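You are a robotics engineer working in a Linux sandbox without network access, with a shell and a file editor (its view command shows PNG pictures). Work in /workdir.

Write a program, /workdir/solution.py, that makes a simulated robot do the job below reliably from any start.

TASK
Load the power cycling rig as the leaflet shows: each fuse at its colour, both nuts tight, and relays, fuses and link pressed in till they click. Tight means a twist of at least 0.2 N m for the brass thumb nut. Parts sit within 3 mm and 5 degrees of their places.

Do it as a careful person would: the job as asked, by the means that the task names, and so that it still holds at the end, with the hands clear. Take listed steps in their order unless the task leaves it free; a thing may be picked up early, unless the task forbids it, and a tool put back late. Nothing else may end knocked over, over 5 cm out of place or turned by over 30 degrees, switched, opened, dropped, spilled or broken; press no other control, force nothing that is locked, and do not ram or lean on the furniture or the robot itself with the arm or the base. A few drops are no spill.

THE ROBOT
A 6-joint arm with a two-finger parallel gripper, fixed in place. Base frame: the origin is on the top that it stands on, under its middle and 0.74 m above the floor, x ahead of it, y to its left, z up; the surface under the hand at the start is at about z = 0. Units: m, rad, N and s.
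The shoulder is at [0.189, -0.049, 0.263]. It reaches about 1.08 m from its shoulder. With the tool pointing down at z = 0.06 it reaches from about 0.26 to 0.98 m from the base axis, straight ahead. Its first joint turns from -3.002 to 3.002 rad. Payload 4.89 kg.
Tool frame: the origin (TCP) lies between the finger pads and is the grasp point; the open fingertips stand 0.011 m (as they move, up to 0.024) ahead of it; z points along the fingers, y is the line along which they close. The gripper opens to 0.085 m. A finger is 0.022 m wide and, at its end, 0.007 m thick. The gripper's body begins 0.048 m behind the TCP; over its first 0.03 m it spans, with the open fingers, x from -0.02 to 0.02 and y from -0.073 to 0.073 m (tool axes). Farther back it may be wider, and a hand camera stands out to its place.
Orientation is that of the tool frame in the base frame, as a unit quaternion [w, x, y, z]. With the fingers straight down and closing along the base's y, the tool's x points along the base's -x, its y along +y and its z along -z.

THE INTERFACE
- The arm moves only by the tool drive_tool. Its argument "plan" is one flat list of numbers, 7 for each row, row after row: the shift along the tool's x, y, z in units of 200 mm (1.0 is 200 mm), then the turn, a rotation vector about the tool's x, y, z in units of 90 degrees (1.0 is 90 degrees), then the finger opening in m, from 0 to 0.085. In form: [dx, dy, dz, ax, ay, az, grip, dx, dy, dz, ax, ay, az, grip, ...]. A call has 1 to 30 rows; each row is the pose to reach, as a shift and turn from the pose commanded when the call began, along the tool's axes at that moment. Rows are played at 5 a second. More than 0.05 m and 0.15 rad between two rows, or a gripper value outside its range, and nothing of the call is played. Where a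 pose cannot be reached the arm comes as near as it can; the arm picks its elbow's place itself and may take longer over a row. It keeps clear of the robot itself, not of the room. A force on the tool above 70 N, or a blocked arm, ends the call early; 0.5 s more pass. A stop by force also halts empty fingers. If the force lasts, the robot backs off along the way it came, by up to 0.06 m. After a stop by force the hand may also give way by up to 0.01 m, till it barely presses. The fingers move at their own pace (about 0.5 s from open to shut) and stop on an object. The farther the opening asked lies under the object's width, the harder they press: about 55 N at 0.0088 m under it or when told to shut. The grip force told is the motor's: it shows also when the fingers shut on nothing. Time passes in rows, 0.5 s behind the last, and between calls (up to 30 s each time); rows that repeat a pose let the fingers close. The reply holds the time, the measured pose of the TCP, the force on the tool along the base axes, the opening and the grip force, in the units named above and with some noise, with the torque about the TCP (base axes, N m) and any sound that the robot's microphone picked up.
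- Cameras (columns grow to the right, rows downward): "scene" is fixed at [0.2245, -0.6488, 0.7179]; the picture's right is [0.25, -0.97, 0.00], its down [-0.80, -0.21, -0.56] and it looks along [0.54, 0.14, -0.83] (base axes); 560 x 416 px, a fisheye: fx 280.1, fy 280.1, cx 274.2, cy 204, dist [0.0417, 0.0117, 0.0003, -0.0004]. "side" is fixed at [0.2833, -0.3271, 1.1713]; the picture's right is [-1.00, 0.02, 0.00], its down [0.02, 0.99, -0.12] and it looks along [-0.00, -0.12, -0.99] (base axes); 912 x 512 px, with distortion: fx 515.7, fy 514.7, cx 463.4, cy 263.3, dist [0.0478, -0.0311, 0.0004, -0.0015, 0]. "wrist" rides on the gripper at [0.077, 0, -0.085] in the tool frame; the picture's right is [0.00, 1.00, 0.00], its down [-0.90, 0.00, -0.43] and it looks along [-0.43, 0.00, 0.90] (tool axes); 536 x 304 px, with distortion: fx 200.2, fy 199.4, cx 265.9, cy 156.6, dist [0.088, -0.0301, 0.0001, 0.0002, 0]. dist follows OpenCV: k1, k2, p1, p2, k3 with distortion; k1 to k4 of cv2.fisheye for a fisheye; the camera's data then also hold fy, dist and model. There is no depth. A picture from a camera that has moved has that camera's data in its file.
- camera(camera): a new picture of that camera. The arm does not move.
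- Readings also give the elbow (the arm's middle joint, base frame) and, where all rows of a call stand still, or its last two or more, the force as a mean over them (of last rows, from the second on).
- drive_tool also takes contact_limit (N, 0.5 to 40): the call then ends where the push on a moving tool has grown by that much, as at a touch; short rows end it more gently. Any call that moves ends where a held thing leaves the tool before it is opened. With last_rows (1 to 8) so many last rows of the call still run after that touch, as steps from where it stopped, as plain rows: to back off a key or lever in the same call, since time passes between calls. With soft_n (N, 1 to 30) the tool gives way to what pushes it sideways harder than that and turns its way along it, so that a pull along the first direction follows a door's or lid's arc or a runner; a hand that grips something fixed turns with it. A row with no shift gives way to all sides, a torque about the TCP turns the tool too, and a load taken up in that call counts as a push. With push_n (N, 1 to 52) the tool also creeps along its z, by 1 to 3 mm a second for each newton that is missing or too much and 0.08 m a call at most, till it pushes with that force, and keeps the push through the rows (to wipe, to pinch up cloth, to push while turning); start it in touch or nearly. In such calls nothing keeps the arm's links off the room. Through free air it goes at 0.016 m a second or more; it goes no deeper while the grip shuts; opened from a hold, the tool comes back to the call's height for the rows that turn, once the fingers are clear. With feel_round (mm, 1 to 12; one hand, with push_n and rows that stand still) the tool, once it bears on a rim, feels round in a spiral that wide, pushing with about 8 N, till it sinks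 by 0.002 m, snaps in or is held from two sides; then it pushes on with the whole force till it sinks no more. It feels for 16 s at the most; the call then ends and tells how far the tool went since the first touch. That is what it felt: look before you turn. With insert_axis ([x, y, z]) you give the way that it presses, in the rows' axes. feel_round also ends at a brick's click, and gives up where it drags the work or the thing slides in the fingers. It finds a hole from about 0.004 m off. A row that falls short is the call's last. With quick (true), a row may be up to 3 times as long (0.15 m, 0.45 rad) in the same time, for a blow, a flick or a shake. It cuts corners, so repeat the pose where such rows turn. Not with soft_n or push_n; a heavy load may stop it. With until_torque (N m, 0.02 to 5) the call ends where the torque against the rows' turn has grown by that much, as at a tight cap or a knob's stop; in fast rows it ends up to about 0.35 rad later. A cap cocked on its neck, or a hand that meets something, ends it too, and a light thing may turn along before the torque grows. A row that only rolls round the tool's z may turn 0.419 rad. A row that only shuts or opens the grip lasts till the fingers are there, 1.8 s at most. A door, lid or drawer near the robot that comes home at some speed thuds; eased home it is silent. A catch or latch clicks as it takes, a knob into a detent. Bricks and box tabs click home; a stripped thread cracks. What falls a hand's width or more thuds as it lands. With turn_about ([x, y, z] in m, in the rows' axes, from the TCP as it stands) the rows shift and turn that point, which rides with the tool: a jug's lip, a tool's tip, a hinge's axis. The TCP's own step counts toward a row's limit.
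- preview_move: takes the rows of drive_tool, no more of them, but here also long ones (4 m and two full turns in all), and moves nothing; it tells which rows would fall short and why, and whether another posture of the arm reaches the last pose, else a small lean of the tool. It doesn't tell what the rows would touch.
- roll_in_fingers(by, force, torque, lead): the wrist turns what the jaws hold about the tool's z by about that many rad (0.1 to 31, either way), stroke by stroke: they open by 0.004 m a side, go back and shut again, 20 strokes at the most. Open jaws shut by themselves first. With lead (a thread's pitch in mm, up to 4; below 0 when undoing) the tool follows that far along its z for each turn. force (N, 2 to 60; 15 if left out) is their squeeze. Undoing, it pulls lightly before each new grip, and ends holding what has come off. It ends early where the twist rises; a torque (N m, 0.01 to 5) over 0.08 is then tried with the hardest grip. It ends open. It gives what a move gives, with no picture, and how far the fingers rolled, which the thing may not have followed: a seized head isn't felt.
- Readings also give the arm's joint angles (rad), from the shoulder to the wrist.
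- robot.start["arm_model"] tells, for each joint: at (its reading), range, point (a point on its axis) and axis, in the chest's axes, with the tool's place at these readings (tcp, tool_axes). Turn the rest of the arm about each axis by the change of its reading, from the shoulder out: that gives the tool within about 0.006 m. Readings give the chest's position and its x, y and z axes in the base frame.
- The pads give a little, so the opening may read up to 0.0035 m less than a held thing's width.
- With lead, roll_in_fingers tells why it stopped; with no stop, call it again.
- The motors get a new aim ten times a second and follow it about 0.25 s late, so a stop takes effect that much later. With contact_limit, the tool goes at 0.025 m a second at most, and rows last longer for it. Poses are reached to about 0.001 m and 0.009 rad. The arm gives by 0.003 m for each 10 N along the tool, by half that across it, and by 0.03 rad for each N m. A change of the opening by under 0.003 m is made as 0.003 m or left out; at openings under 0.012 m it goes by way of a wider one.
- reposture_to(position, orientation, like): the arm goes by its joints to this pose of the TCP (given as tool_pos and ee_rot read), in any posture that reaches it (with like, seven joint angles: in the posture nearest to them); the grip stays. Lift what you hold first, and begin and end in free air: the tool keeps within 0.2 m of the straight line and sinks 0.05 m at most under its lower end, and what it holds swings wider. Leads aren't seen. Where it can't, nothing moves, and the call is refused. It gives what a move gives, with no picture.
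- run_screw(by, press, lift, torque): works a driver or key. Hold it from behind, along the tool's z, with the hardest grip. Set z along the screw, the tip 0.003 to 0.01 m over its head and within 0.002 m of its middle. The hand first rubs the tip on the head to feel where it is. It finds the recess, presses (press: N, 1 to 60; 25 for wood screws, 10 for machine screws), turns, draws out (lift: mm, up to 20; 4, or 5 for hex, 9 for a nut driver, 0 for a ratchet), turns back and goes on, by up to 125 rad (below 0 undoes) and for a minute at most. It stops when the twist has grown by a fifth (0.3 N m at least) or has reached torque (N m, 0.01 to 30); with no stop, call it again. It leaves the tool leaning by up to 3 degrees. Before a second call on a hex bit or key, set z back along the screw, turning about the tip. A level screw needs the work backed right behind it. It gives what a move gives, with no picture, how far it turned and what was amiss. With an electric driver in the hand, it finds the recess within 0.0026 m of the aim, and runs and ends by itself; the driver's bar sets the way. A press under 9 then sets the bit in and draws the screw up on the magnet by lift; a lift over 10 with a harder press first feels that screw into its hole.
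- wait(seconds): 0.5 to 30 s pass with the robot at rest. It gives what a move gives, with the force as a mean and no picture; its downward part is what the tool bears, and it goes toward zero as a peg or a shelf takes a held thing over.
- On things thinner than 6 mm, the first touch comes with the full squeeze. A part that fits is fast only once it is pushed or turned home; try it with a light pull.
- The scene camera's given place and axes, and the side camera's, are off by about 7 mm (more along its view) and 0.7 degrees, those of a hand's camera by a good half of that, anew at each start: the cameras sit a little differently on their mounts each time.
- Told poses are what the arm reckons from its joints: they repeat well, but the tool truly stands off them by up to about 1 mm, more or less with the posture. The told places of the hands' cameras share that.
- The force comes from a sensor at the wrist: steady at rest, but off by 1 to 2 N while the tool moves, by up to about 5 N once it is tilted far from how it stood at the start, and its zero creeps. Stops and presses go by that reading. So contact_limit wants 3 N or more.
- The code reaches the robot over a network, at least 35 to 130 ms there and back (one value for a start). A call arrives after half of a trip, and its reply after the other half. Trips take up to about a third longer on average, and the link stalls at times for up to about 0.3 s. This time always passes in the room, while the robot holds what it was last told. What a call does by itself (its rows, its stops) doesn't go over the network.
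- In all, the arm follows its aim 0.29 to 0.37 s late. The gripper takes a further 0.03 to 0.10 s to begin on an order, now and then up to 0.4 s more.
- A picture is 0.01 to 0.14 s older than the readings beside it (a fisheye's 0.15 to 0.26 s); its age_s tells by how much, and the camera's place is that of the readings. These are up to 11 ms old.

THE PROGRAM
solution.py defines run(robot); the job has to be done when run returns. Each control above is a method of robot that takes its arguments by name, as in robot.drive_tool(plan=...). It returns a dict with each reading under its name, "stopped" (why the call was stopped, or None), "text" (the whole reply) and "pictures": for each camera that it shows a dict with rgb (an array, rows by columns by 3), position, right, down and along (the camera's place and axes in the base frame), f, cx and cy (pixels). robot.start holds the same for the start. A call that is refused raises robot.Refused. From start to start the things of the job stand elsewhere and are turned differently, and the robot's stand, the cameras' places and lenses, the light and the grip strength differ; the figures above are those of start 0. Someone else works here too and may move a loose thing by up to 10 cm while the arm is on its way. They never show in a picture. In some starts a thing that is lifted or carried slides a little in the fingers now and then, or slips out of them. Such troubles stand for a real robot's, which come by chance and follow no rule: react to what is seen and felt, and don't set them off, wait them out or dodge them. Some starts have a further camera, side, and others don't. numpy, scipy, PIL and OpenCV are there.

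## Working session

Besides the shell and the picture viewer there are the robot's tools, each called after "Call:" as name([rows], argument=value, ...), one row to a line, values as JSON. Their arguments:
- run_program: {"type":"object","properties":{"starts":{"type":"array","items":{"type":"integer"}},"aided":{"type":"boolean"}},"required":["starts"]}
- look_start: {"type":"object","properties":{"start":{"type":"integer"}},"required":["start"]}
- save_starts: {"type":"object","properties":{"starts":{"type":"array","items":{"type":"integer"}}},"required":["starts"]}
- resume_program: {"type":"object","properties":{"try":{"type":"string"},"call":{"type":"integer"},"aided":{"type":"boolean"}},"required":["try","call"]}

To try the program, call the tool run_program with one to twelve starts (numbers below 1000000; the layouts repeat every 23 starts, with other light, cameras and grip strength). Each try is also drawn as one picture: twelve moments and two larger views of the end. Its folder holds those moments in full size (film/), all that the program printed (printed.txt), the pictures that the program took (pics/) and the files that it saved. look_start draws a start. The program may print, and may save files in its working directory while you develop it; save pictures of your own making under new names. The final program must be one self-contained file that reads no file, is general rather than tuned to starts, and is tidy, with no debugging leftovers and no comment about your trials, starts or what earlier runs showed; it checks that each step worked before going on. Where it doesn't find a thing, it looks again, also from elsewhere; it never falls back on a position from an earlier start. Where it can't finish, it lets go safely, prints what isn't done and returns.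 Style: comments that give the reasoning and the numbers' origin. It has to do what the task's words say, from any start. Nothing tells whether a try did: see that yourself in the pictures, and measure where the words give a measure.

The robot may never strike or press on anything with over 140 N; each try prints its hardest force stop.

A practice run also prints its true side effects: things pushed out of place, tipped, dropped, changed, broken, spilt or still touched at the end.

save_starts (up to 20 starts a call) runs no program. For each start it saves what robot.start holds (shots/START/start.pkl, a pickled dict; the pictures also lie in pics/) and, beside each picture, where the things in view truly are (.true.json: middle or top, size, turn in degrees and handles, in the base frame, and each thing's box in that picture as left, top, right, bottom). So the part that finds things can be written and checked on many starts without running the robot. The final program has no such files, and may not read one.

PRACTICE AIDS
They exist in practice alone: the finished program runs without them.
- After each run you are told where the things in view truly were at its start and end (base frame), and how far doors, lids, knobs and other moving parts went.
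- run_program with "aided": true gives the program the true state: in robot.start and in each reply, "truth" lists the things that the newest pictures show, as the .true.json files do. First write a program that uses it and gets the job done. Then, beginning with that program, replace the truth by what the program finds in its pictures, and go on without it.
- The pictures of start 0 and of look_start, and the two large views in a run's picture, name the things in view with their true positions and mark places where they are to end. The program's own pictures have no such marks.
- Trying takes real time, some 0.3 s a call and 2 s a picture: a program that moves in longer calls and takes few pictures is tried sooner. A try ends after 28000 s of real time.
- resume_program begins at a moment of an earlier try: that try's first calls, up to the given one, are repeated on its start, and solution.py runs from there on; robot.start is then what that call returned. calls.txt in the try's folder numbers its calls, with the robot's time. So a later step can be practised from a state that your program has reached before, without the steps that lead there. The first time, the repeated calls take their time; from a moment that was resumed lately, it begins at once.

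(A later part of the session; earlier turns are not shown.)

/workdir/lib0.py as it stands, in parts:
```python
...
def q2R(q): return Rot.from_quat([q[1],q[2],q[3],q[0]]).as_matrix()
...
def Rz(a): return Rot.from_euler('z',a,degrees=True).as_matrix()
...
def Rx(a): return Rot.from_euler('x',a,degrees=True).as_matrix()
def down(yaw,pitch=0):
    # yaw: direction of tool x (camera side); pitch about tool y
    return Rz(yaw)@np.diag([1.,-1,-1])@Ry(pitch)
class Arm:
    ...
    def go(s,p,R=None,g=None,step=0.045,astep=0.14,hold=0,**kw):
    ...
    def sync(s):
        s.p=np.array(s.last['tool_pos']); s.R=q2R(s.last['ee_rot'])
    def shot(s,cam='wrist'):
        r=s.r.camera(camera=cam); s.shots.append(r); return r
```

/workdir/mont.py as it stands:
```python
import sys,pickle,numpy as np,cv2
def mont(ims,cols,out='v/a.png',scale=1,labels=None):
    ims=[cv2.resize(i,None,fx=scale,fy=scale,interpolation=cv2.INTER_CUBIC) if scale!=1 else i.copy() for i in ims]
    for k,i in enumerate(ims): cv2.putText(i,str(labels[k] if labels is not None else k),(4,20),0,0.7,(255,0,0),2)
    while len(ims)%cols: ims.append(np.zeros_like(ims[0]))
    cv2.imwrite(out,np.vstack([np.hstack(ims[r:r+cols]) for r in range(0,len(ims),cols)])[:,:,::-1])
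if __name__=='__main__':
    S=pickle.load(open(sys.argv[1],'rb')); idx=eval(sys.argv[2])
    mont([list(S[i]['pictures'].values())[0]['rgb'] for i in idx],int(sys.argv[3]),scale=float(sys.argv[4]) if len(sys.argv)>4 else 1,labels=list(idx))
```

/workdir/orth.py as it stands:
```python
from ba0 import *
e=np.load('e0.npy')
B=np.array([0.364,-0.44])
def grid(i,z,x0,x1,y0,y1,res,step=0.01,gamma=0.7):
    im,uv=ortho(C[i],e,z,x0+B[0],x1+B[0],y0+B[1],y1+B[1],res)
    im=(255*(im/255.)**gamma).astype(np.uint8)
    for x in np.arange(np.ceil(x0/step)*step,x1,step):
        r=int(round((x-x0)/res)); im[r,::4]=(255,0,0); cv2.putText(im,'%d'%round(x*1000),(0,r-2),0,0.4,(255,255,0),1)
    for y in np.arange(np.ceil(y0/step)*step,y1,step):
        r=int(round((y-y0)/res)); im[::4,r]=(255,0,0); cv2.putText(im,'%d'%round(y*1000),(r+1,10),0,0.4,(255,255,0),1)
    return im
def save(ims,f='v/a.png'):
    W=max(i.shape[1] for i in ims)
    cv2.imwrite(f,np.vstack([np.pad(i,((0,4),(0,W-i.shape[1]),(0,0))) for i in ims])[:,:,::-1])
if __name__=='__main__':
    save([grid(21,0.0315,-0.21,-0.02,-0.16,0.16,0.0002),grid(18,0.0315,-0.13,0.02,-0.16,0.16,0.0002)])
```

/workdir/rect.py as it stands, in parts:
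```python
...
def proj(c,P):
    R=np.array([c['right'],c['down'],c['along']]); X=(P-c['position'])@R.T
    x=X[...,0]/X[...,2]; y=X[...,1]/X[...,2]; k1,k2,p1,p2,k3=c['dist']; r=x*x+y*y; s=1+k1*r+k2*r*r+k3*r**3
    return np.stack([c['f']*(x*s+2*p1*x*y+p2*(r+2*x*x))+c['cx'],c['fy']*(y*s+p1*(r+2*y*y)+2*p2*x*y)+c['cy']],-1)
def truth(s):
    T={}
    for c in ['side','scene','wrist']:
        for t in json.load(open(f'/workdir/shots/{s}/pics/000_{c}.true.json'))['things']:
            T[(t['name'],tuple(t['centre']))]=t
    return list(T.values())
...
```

View /workdir/v/a.png

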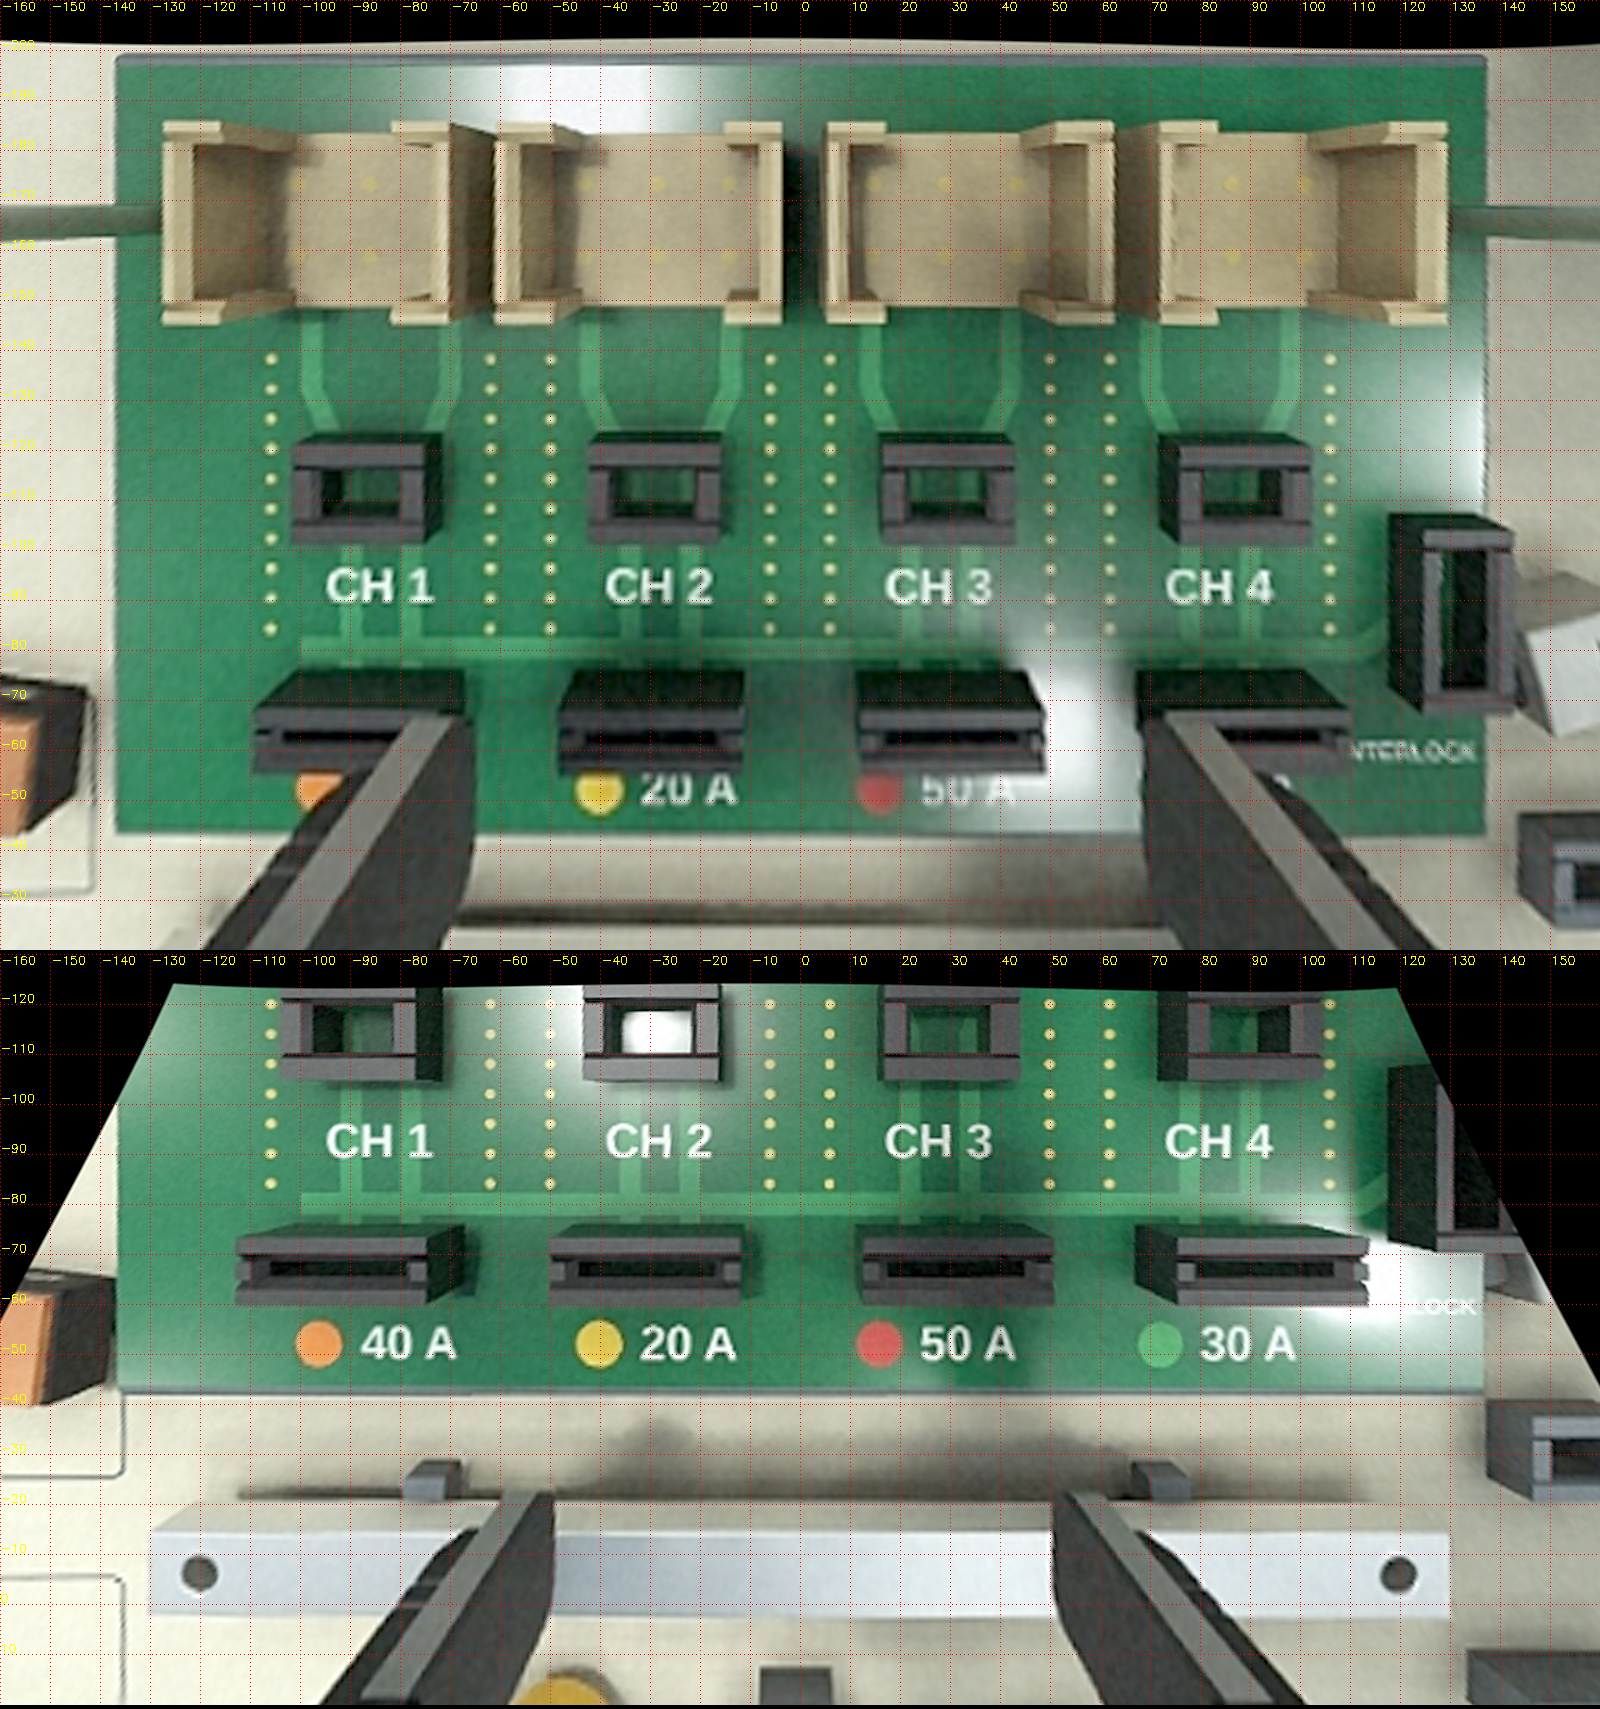

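```bash
cd /workdir
cat > kin0.py <<'EOF'
import numpy as np,pickle
from lib0 import *
def ik(p,R):
    z=R[:,2]; w=p-0.2421*z-np.array([0.06,0,0.263]); r=np.hypot(w[0],w[1])
    q1=np.arctan2(w[1],w[0])-np.arcsin(0.134/r)
    u=np.array([np.cos(q1),np.sin(q1),0]); n=np.array([-u[1],u[0],0])
    q6=np.arccos(z@n); a=np.cross(n,z); a=-a/np.linalg.norm(a)   # link d5 direction
    c=w-0.1*a; cu,cz=c@u,c[2]
    q4=np.arccos((cu*cu+cz*cz-0.425**2-0.392**2)/(2*0.425*0.392))
    q2=np.arctan2(cu,cz)-np.arctan2(0.392*np.sin(q4),0.425+0.392*np.cos(q4))
    q5=q2+q4+np.pi/2-np.arctan2(a@u,a[2])
    q7=np.arctan2(R[:,1]@a,-R[:,0]@a)
    return np.array([q1,q2,0,q4,q5,q6,q7])
if __name__=='__main__':
    S=pickle.load(open('runs/005_start0/shots.pkl','rb'))
    for s in S[::5]:
        r=s['read']; print(ik(np.array(r['tool_pos']),q2R(r['ee_rot'])),r['joint angles'])
    print(r.keys())
    for s in range(23):
        d=pickle.load(open(f'shots/{s}/start.pkl','rb')); print(s,d['chest position'],d['arm_model']['point'][0],np.abs(ik(np.array(d['tool_pos']),q2R(d['ee_rot']))-d['joint angles']).max().round(3),end='; ')
EOF
python3 kin0.py
```

```text
[-1.243   0.6895  0.      1.2696  1.8713  1.8165 -1.2302] [-1.243, 0.689, 0.0, 1.271, 1.871, 1.817, -1.23]
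[-0.8447  0.4533  0.      2.2073  2.6591  1.5695 -0.8427] [-0.845, 0.454, 0.0, 2.208, 2.66, 1.571, -0.843]
[-1.3113  0.9635  0.      1.1679  2.1295  1.5703 -1.3093] [-1.311, 0.963, 0.0, 1.168, 2.131, 1.571, -1.309]
[-0.846   0.2965  0.      2.5287  2.8253  1.5708 -0.844 ] [-0.846, 0.297, 0.0, 2.527, 2.824, 1.571, -0.843]
[-1.4297  0.488   0.      1.9413  2.4273  1.5705 -1.4277] [-1.429, 0.487, 0.0, 1.943, 2.429, 1.571, -1.428]
[-1.4704  0.505   0.      1.9091  2.4141  1.5708  0.1004] [-1.471, 0.504, 0.0, 1.909, 2.416, 1.571, 0.099]
[-0.8506  0.2758  0.      2.4962  2.7373  1.7392  1.7743] [-0.85, 0.276, 0.0, 2.496, 2.738, 1.74, 1.775]
dict_keys(['stopped', 'text', 'time', 'tool_pos', 'ee_rot', 'ft_force', 'mean force', 'wrist_torque', 'opening', 'grip_force', 'joint angles', 'elbow', "joints allow a turn about the tool's z of", 'chest position', 'chest axes'])
0 [0.0, 0.0, 0.263] [0.06, 0.0, 0.0] 0.001; 1 [-0.0002, 0.0002, 0.2631] [0.06, 0.0, 0.0] 0.001; 2 [-0.0001, -0.0001, 0.2631] [0.06, 0.0, 0.0] 0.001; 3 [-0.0, 0.0001, 0.2629] [0.06, 0.0, 0.0] 0.001; 4 [-0.0002, 0.0002, 0.263] [0.06, 0.0, 0.0] 0.001; 5 [-0.0, -0.0001, 0.2629] [0.06, 0.0, 0.0] 0.001; 6 [-0.0, -0.0, 0.263] [0.06, 0.0, 0.0] 0.002; 7 [0.0001, 0.0001, 0.263] [0.06, 0.0, 0.0] 0.001; 8 [0.0001, 0.0, 0.2631] [0.06, 0.0, 0.0] 0.001; 9 [-0.0, -0.0, 0.2631] [0.06, 0.0, 0.0] 0.001; 10 [-0.0002, -0.0, 0.2629] [0.06, 0.0, 0.0] 0.001; 11 [-0.0001, -0.0, 0.263] [0.06, 0.0, 0.0] 0.0; 12 [0.0002, -0.0001, 0.2631] [0.06, 0.0, 0.0] 0.001; 13 [0.0, 0.0, 0.2628] [0.06, 0.0, 0.0] 0.001; 14 [0.0001, -0.0, 0.263] [0.06, 0.0, 0.0] 0.001; 15 [0.0, 0.0, 0.2632] [0.06, 0.0, 0.0] 0.001; 16 [0.0, -0.0, 0.2632] [0.06, 0.0, 0.0] 0.0; 17 [0.0001, -0.0, 0.263] [0.06, 0.0, 0.0] 0.001; 18 [0.0, -0.0001, 0.2631] [0.06, 0.0, 0.0] 0.001; 19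 [-0.0, 0.0, 0.263] [0.06, 0.0, 0.0] 0.001; 20 [-0.0001, 0.0001, 0.2629] [0.06, 0.0, 0.0] 0.001; 21 [0.0001, -0.0, 0.2631] [0.06, 0.0, 0.0] 0.001; 22 [-0.0001, -0.0, 0.2629] [0.06, 0.0, 0.0] 0.001; 
```

```bash
cd /workdir; cat > solution.py <<'EOF'
import sys,os
sys.path.insert(0,'/workdir')
from lib0 import *
def run(robot):
    a=Arm(robot)
    def look(p,R,cam='wrist',g=None):
        r=a.go(p,R,hold=3,g=g); 
        if 'reach' in r['text']: print(p,r['text']); a.sync()
        s=a.shot(cam); s['read']={k:v for k,v in r.items() if k!='pictures'}
    def camat(c,yaw,pitch):
        R=down(yaw,pitch); p=np.array(c)-R@[0.077,0,-0.085]; print(p); look(p,R)
    a.go([0.30,-0.65,0.32],down(180))
    a.go([0.35,-0.45,0.15],down(180))
    camat([0.29,-0.41,0.14],180,-20)  # fuse socket
    a.go([0.4,-0.41,0.1])
    camat([0.275,-0.41,0.095],180,-35)
    a.go([0.38,-0.41,0.1])
    camat([0.235,-0.41,0.125],180,-25)
    a.go([0.38,-0.41,0.14])
    camat([0.175,-0.47,0.15],180,-25)
    a.go([0.38,-0.25,0.14],down(180,-25))
    camat([0.33,-0.2,0.085],180,-25)
    a.go([0.45,-0.2,0.1])
    camat([0.375,-0.2,0.075],180,-25)
    camat([0.375,-0.40,0.085],180,-25)
    a.go([0.4,-0.41,0.16])
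    a.go([0.3,-0.41,0.16],down(90))
    a.go([0.22,-0.41,0.16],down(0))
    camat([0.285,-0.33,0.15],0,-20)
    camat([0.285,-0.41,0.15],0,-20)
    a.go([0.4,-0.4,0.4],down(90))
    a.go([0.4,-0.4,0.45],down(180))
    R=np.array([[0,0,-1],[1,0,0],[0,-1,0.]]).T  # z = -y, x down
    a.go([0.3,-0.5,0.6],down(180)@Rx(45))
    R=down(180)@Rx(90)
    print(R)
    for g in (0.085,0.03): look([0.283,-0.5,0.85],R,'side',g)
    for g in (0.085,0.05,0.03,0.0): look([0.283,-0.5,0.85],R@Rz(90),'side',g); a.shot()
    pickle.dump(a.shots,open('shots.pkl','wb'))
EOF
python3 -c "
from kin0 import *
print(down(180)@Rx(90)); print(down(180,-25))
print(ik(np.array([0.283,-0.5,0.85]),down(180)@Rx(90)))
print(ik(np.array([0.283,-0.5,0.85]),down(180)@Rx(90)@Rz(90)))
"
```

```text
[[-1.  0. -0.]
 [ 0.  0. -1.]
 [ 0. -1. -0.]]
[[-0.9063  0.      0.4226]
 [ 0.      1.     -0.    ]
 [-0.4226  0.     -0.9063]]
[-1.2618 -0.1715  0.      1.5673  2.9666  1.8798 -1.5708]
[-1.2618 -0.1715  0.      1.5673  2.9666  1.8798 -0.    ]
```

Call:
run_program(starts=[0])

```text
start 0: the program ran to its end; ended at 61 s after 47 calls; force stops 0; side effects: none; picture: runs/006_start0/film.png
truly, at the start (base frame, m): test module middle [0.255, -0.777, 0.015], turned -100.0 degrees; heat sink middle [0.269, -0.682, 0.019], turned 45.0 degrees; test module middle [0.317, -0.624, 0.015], turned 83.0 degrees; heat sink middle [0.308, -0.762, 0.019], turned 80.0 degrees; test module middle [0.451, -0.59, 0.013], turned 46.0 degrees; heat sink middle [0.45, -0.727, 0.017], turned 171.0 degrees; test module middle [0.365, -0.757, 0.015], turned 109.0 degrees; heat sink middle [0.444, -0.642, 0.018], turned -174.0 degrees; clamp bar middle [0.364, -0.44, 0.021], turned 90.0 degrees;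 plug-in relay middle [0.295, -0.276, 0.016], turned -165.0 degrees; orange fuse middle [0.38, -0.107, 0.013], turned 176.0 degrees; plug-in relay middle [0.267, -0.187, 0.016], turned -45.0 degrees; yellow fuse middle [0.429, -0.245, 0.013], turned -54.0 degrees; plug-in relay middle [0.278, -0.147, 0.016], turned -82.0 degrees; red fuse middle [0.367, -0.05, 0.01], turned -161.0 degrees; plug-in relay middle [0.316, -0.08, 0.016], turned -141.0 degrees
truly, at the end (base frame, m): test module middle [0.255, -0.777, 0.015], turned -100.0 degrees; heat sink middle [0.269, -0.682, 0.019], turned 45.0 degrees; test module middle [0.317, -0.624, 0.015], turned 83.0 degrees; heat sink middle [0.308, -0.762, 0.019], turned 80.0 degrees; test module middle [0.451, -0.59, 0.013], turned 46.0 degrees; heat sink middle [0.45, -0.727, 0.017], turned 171.0 degrees; test module middle [0.365, -0.757, 0.015], turned 109.0 degrees; heat sink middle [0.444, -0.642, 0.018], turned -174.0 degrees; clamp bar middle [0.364, -0.44, 0.021], turned 90.0 degrees; plug-in relay middle [0.295, -0.276, 0.016], turned -165.0 degrees; orange fuse middle [0.38, -0.107, 0.013], turned 176.0 degrees; plug-in relay middle [0.267, -0.187, 0.016], turned -45.0 degrees; yellow fuse middle [0.429, -0.245, 0.013], turned -54.0 degrees; plug-in relay middle [0.278, -0.147, 0.016], turned -82.0 degrees; red fuse middle [0.367, -0.05, 0.01], turned -161.0 degrees; plug-in relay middle [0.316, -0.08, 0.016], turned -141.0 degrees
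[ 0.3914 -0.41    0.0865]
[ 0.3868 -0.41    0.0695]
[ 0.3407 -0.41    0.0805]
[ 0.2807 -0.47    0.1055]
[ 0.4357 -0.2     0.0405]
[ 0.4807 -0.2     0.0305]
[ 0.4807 -0.4     0.0405]
[ 0.1836 -0.33    0.0965]
[ 0.1836 -0.41    0.0965]
[[-1.  0. -0.]
 [ 0.  0. -1.]
 [ 0. -1. -0.]]
```

```bash
cd /workdir; python3 mont.py runs/006_start0/shots.pkl "[1,2,3,4,5,7]" 2 1.8
```

```text
(no output)
```

View /workdir/v/a.png

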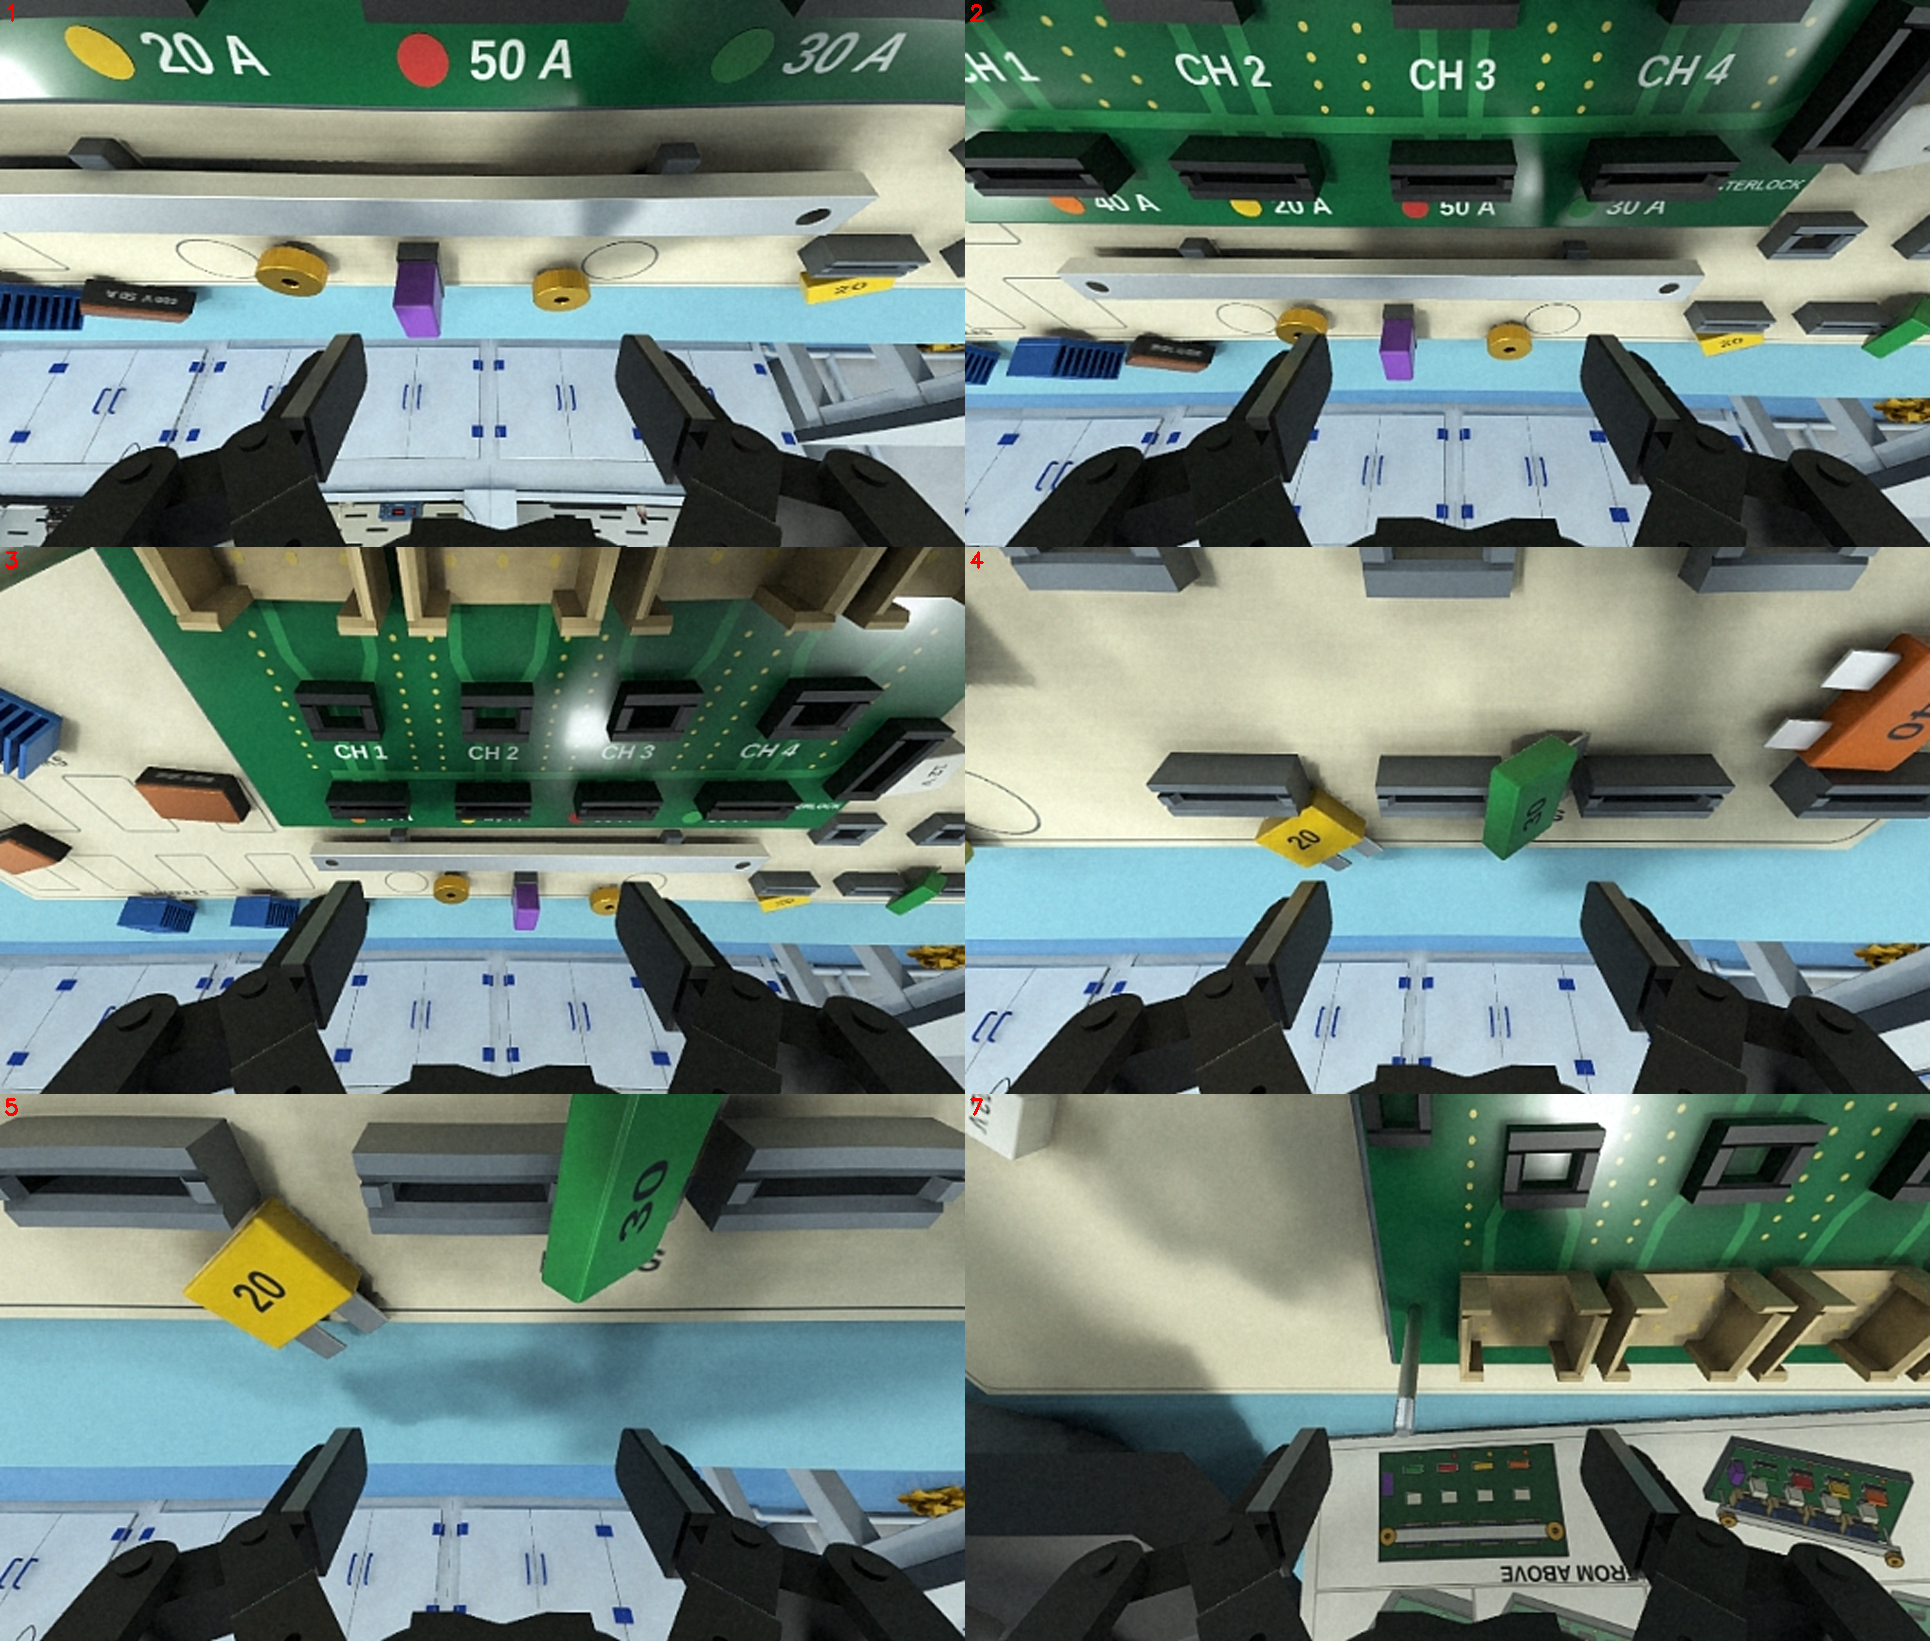

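```bash
cd /workdir; cat > grip0.py <<'EOF'
import pickle,numpy as np,cv2
from rect import proj
from lib0 import *
from mont import mont
S=pickle.load(open('runs/006_start0/shots.pkl','rb'))
ims=[]
for s in S:
    if 'side' in s['pictures']:
        c=s['pictures']['side']; r=s['read']; R=q2R(r['ee_rot']); p=np.array(r['tool_pos']); print(r['opening'])
        ax=0 if abs(R[2,1])>0.7 else 1
        res=0.0004
        Z,A=np.meshgrid(np.arange(-0.2,0.04,res),np.arange(-0.09,0.13,res),indexing='ij')
        P=p+Z[...,None]*R[:,2]+A[...,None]*R[:,ax]
        uv=proj(c,P).astype(np.float32); im=cv2.remap(c['rgb'],uv[...,0],uv[...,1],cv2.INTER_CUBIC)
        im=(255*(im/255.)**0.6).astype(np.uint8)
        for z in range(-200,40,20):
            k=int(round((z/1000+0.2)/res)); im[k,::4]=(255,0,0); cv2.putText(im,str(z),(0,k-2),0,0.4,(255,255,0),1)
        for z in range(-80,130,20):
            k=int(round((z/1000+0.09)/res)); im[::4,k]=(255,0,0); cv2.putText(im,str(z),(k,590),0,0.4,(255,255,0),1)
        ims.append(im)
mont(ims,3)
EOF
python3 grip0.py
```

```text
0.085
0.0304
0.085
0.0503
0.0304
0.0
```

View /workdir/v/a.png

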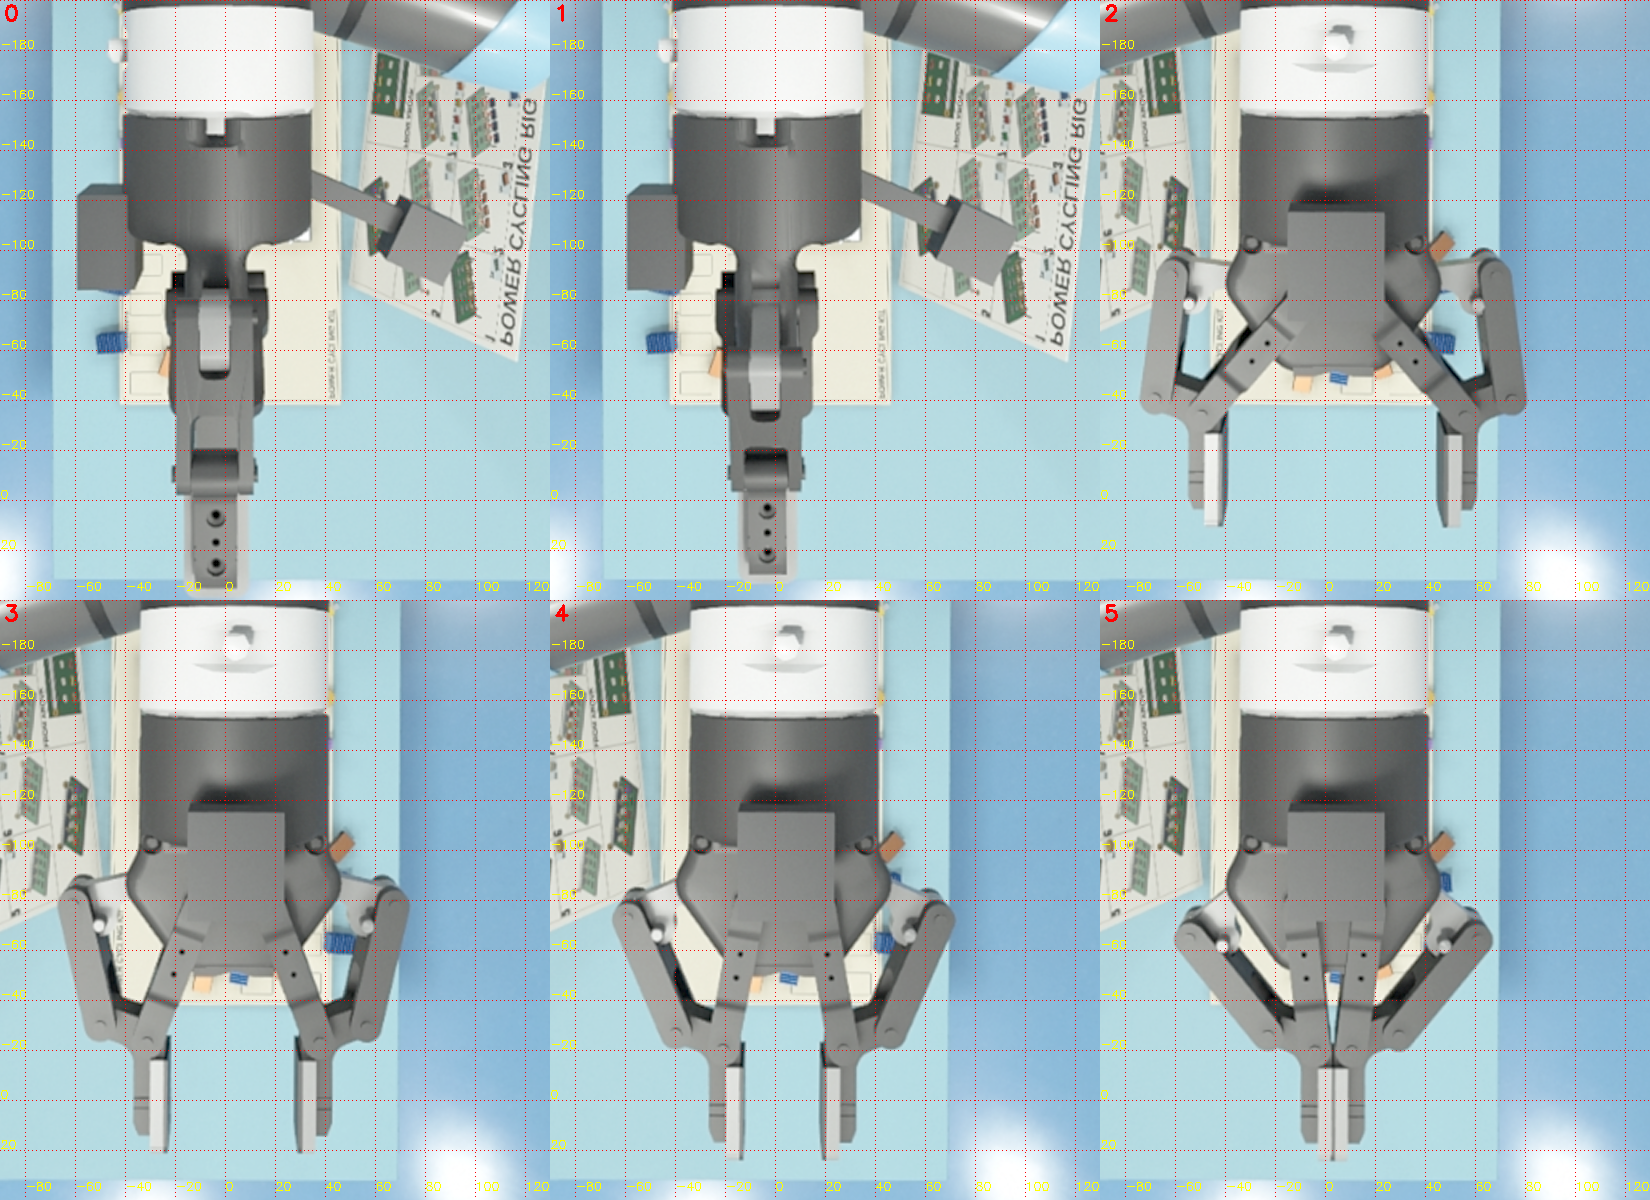

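```bash
cd /workdir
python3 -c "
from lib0 import *
S=pickle.load(open('runs/005_start0/shots.pkl','rb'))
def rel(c,r):
    R=q2R(np.array(r['ee_rot'])); Rc=np.array([c['right'],c['down'],c['along']]).T
    return np.r_[R.T@(c['position']-r['tool_pos'])*1000, np.degrees(Rot.from_matrix(R.T@Rc@Rz(-90)).as_rotvec())]
A=np.array([rel(s['pictures']['wrist'],s['read']) for s in S]); print(A.mean(0),A.std(0))
A=[]
for s in range(23):
    d=pickle.load(open(f'shots/{s}/start.pkl','rb')); c=d['pictures']['wrist']; A.append(rel(c,d)); 
    if s<6: print(c['f'],c['fy'],c['cx'],c['cy'],c['dist'],A[-1])
A=np.array(A);print(A.mean(0),A.std(0))
"
```

```text
[ 77.3368  -0.134  -83.9553  -0.0126 -25.4703  -0.0088] [0.7349 0.37   0.1743 0.0512 0.0538 0.0372]
200.2 199.4 265.9 156.6 [ 0.088  -0.0301  0.0001  0.0002  0.    ] [ 77.8     -0.1    -84.      -0.0357 -25.4247   0.0323]
200.2 199.4 265.9 156.6 [ 0.088  -0.0301  0.0001  0.0002  0.    ] [ 77.       0.5    -84.2      0.0589 -25.5094   0.0351]
200.2 199.4 265.9 156.6 [ 0.088  -0.0301  0.0001  0.0002  0.    ] [ 77.3      0.7    -84.       0.0476 -25.435   -0.0714]
200.2 199.4 265.9 156.6 [ 0.088  -0.0301  0.0001  0.0002  0.    ] [ 76.7     -0.6686 -84.2988  -0.0391 -25.5118   0.0459]
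200.2 199.4 265.9 156.6 [ 0.088  -0.0301  0.0001  0.0002  0.    ] [ 76.2     -0.7    -84.1      0.0385 -25.4222   0.0147]
200.2 199.4 265.9 156.6 [ 0.088  -0.0301  0.0001  0.0002  0.    ] [ 78.1      0.2    -84.       0.115  -25.5503  -0.0063]
[ 76.9392  -0.0495 -84.1041   0.0037 -25.4619   0.0049] [0.6486 0.6494 0.1545 0.0628 0.0609 0.0705]
```

```bash
cd /workdir; cat > solution.py <<'EOF'
import sys,os,time
sys.path.insert(0,'/workdir')
from lib0 import *
def rel(c,r):
    R=q2R(np.array(r['ee_rot'])); Rc=np.array([c['right'],c['down'],c['along']]).T
    return np.r_[R.T@(c['position']-r['tool_pos'])*1000, np.degrees(Rot.from_matrix(R.T@Rc@Rz(-90)).as_rotvec())]
def run(robot):
    a=Arm(robot)
    a.go([0.30,-0.65,0.32],down(180))
    for p,R in (([0.3,-0.44,0.1],down(180)),([0.3,-0.40,0.1],down(180)),([0.3,-0.44,0.1],down(90))):
        t=time.time(); r=a.go(p,R); print('cmd',p,round(time.time()-t,2))
        for k in range(4):
            t=time.time(); s=a.shot(); t1=time.time(); c=s['pictures']['wrist']
            print(r['tool_pos'],r['ee_rot'],c['position'],c['along'],rel(c,r)[:3],r['ft_force'],round(t1-t,2))
            r=robot.wait(seconds=0.5)
    pickle.dump(a.shots,open('shots.pkl','wb'))
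EOF
```

```text
(no output)
```

Call:
run_program(starts=[0])

```text
start 0: the program ran to its end; ended at 25 s after 28 calls; force stops 0; side effects: none; picture: runs/007_start0/film.png
truly, at the start (base frame, m): test module middle [0.255, -0.777, 0.015], turned -100.0 degrees; heat sink middle [0.269, -0.682, 0.019], turned 45.0 degrees; test module middle [0.317, -0.624, 0.015], turned 83.0 degrees; heat sink middle [0.308, -0.762, 0.019], turned 80.0 degrees; test module middle [0.451, -0.59, 0.013], turned 46.0 degrees; heat sink middle [0.45, -0.727, 0.017], turned 171.0 degrees; test module middle [0.365, -0.757, 0.015], turned 109.0 degrees; heat sink middle [0.444, -0.642, 0.018], turned -174.0 degrees; clamp bar middle [0.364, -0.44, 0.021], turned 90.0 degrees; plug-in relay middle [0.295, -0.276, 0.016], turned -165.0 degrees; orange fuse middle [0.38, -0.107, 0.013], turned 176.0 degrees; plug-in relay middle [0.267, -0.187, 0.016], turned -45.0 degrees; yellow fuse middle [0.429, -0.245, 0.013], turned -54.0 degrees; plug-in relay middle [0.278, -0.147, 0.016], turned -82.0 degrees; red fuse middle [0.367, -0.05, 0.01], turned -161.0 degrees; plug-in relay middle [0.316, -0.08, 0.016], turned -141.0 degrees
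truly, at the end (base frame, m): test module middle [0.255, -0.777, 0.015], turned -100.0 degrees; heat sink middle [0.269, -0.682, 0.019], turned 45.0 degrees; test module middle [0.317, -0.624, 0.015], turned 83.0 degrees; heat sink middle [0.308, -0.762, 0.019], turned 80.0 degrees; test module middle [0.451, -0.59, 0.013], turned 46.0 degrees; heat sink middle [0.45, -0.727, 0.017], turned 171.0 degrees; test module middle [0.365, -0.757, 0.015], turned 109.0 degrees; heat sink middle [0.444, -0.642, 0.018], turned -174.0 degrees; clamp bar middle [0.364, -0.44, 0.021], turned 90.0 degrees; plug-in relay middle [0.295, -0.276, 0.016], turned -165.0 degrees; orange fuse middle [0.38, -0.107, 0.013], turned 176.0 degrees; plug-in relay middle [0.267, -0.187, 0.016], turned -45.0 degrees; yellow fuse middle [0.429, -0.245, 0.013], turned -54.0 degrees; plug-in relay middle [0.278, -0.147, 0.016], turned -82.0 degrees; red fuse middle [0.367, -0.05, 0.01], turned -161.0 degrees; plug-in relay middle [0.316, -0.08, 0.016], turned -141.0 degrees
cmd [0.3, -0.44, 0.1] 3.85
[0.3004, -0.4401, 0.1] [0.0, 0.0, 1.0, -0.001] [ 0.2229 -0.4397  0.1842] [ 0.4293 -0.0001 -0.9032] [ 77.5      0.2316 -84.2006] [-0.1, -0.3, 0.0] 2.11
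[0.3004, -0.4401, 0.1001] [0.0, 0.0, 1.0, 0.0] [ 0.2228 -0.4399  0.184 ] [ 0.4293  0.0006 -0.9031] [ 77.6   0.2 -83.9] [0.2, -0.4, 0.0] 1.02
[0.3004, -0.4401, 0.1001] [0.0, 0.0, 1.0, 0.0] [ 0.2228 -0.4399  0.184 ] [ 0.4294  0.0006 -0.9031] [ 77.6   0.2 -83.9] [-0.3, -0.5, 0.1] 1.14
[0.3004, -0.4401, 0.1001] [0.0, 0.0, 1.0, 0.0] [ 0.2228 -0.4399  0.184 ] [ 0.4293  0.0006 -0.9031] [ 77.6   0.2 -83.9] [-0.2, -0.5, -0.1] 1.12
cmd [0.3, -0.4, 0.1] 2.48
[0.3001, -0.4003, 0.0999] [0.0, 0.0, 1.0, -0.002] [ 0.2223 -0.4     0.1841] [ 0.4294 -0.0006 -0.9031] [ 77.8     -0.0368 -84.2005] [0.2, -0.9, -0.4] 1.11
[0.3, -0.4007, 0.0998] [0.0, 0.0, 1.0, 0.0] [ 0.2223 -0.4003  0.1841] [ 0.4294  0.0004 -0.9031] [ 77.7   0.4 -84.3] [-0.1, -0.8, -0.5] 1.07
[0.3, -0.4007, 0.0998] [0.0, 0.0, 1.0, 0.0] [ 0.2223 -0.4003  0.1841] [ 0.4294  0.0003 -0.9031] [ 77.7   0.4 -84.3] [0.1, -0.7, -0.2] 1.13
[0.3, -0.4007, 0.0998] [0.0, 0.0, 1.0, 0.0] [ 0.2223 -0.4003  0.1841] [ 0.4294  0.0004 -0.9031] [ 77.7   0.4 -84.3] [0.1, -0.8, -0.1] 1.17
cmd [0.3, -0.44, 0.1] 5.52
[0.3007, -0.4403, 0.0997] [-0.001, 0.708, 0.706, 0.001] [ 0.2997 -0.3636  0.1839] [-0.0019 -0.4267 -0.9044] [ 76.9347  -1.2173 -83.9827] [0.0, 0.2, -0.1] 1.14
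[0.3006, -0.4402, 0.0998] [-0.001, 0.707, 0.707, 0.001] [ 0.2995 -0.3635  0.184 ] [-0.0012 -0.4271 -0.9042] [ 76.9379  -1.1    -83.9827] [-0.1, 0.2, 0.0] 1.72
[0.3006, -0.4402, 0.0998] [-0.001, 0.707, 0.707, 0.001] [ 0.2995 -0.3635  0.184 ] [-0.0012 -0.427  -0.9042] [ 76.9379  -1.1    -83.9827] [0.2, 0.6, 0.0] 1.02
[0.3006, -0.4402, 0.0998] [-0.001, 0.707, 0.707, 0.001] [ 0.2995 -0.3635  0.184 ] [-0.0012 -0.427  -0.9042] [ 76.9379  -1.1    -83.9827] [-0.1, 0.6, -0.4] 1.0
```

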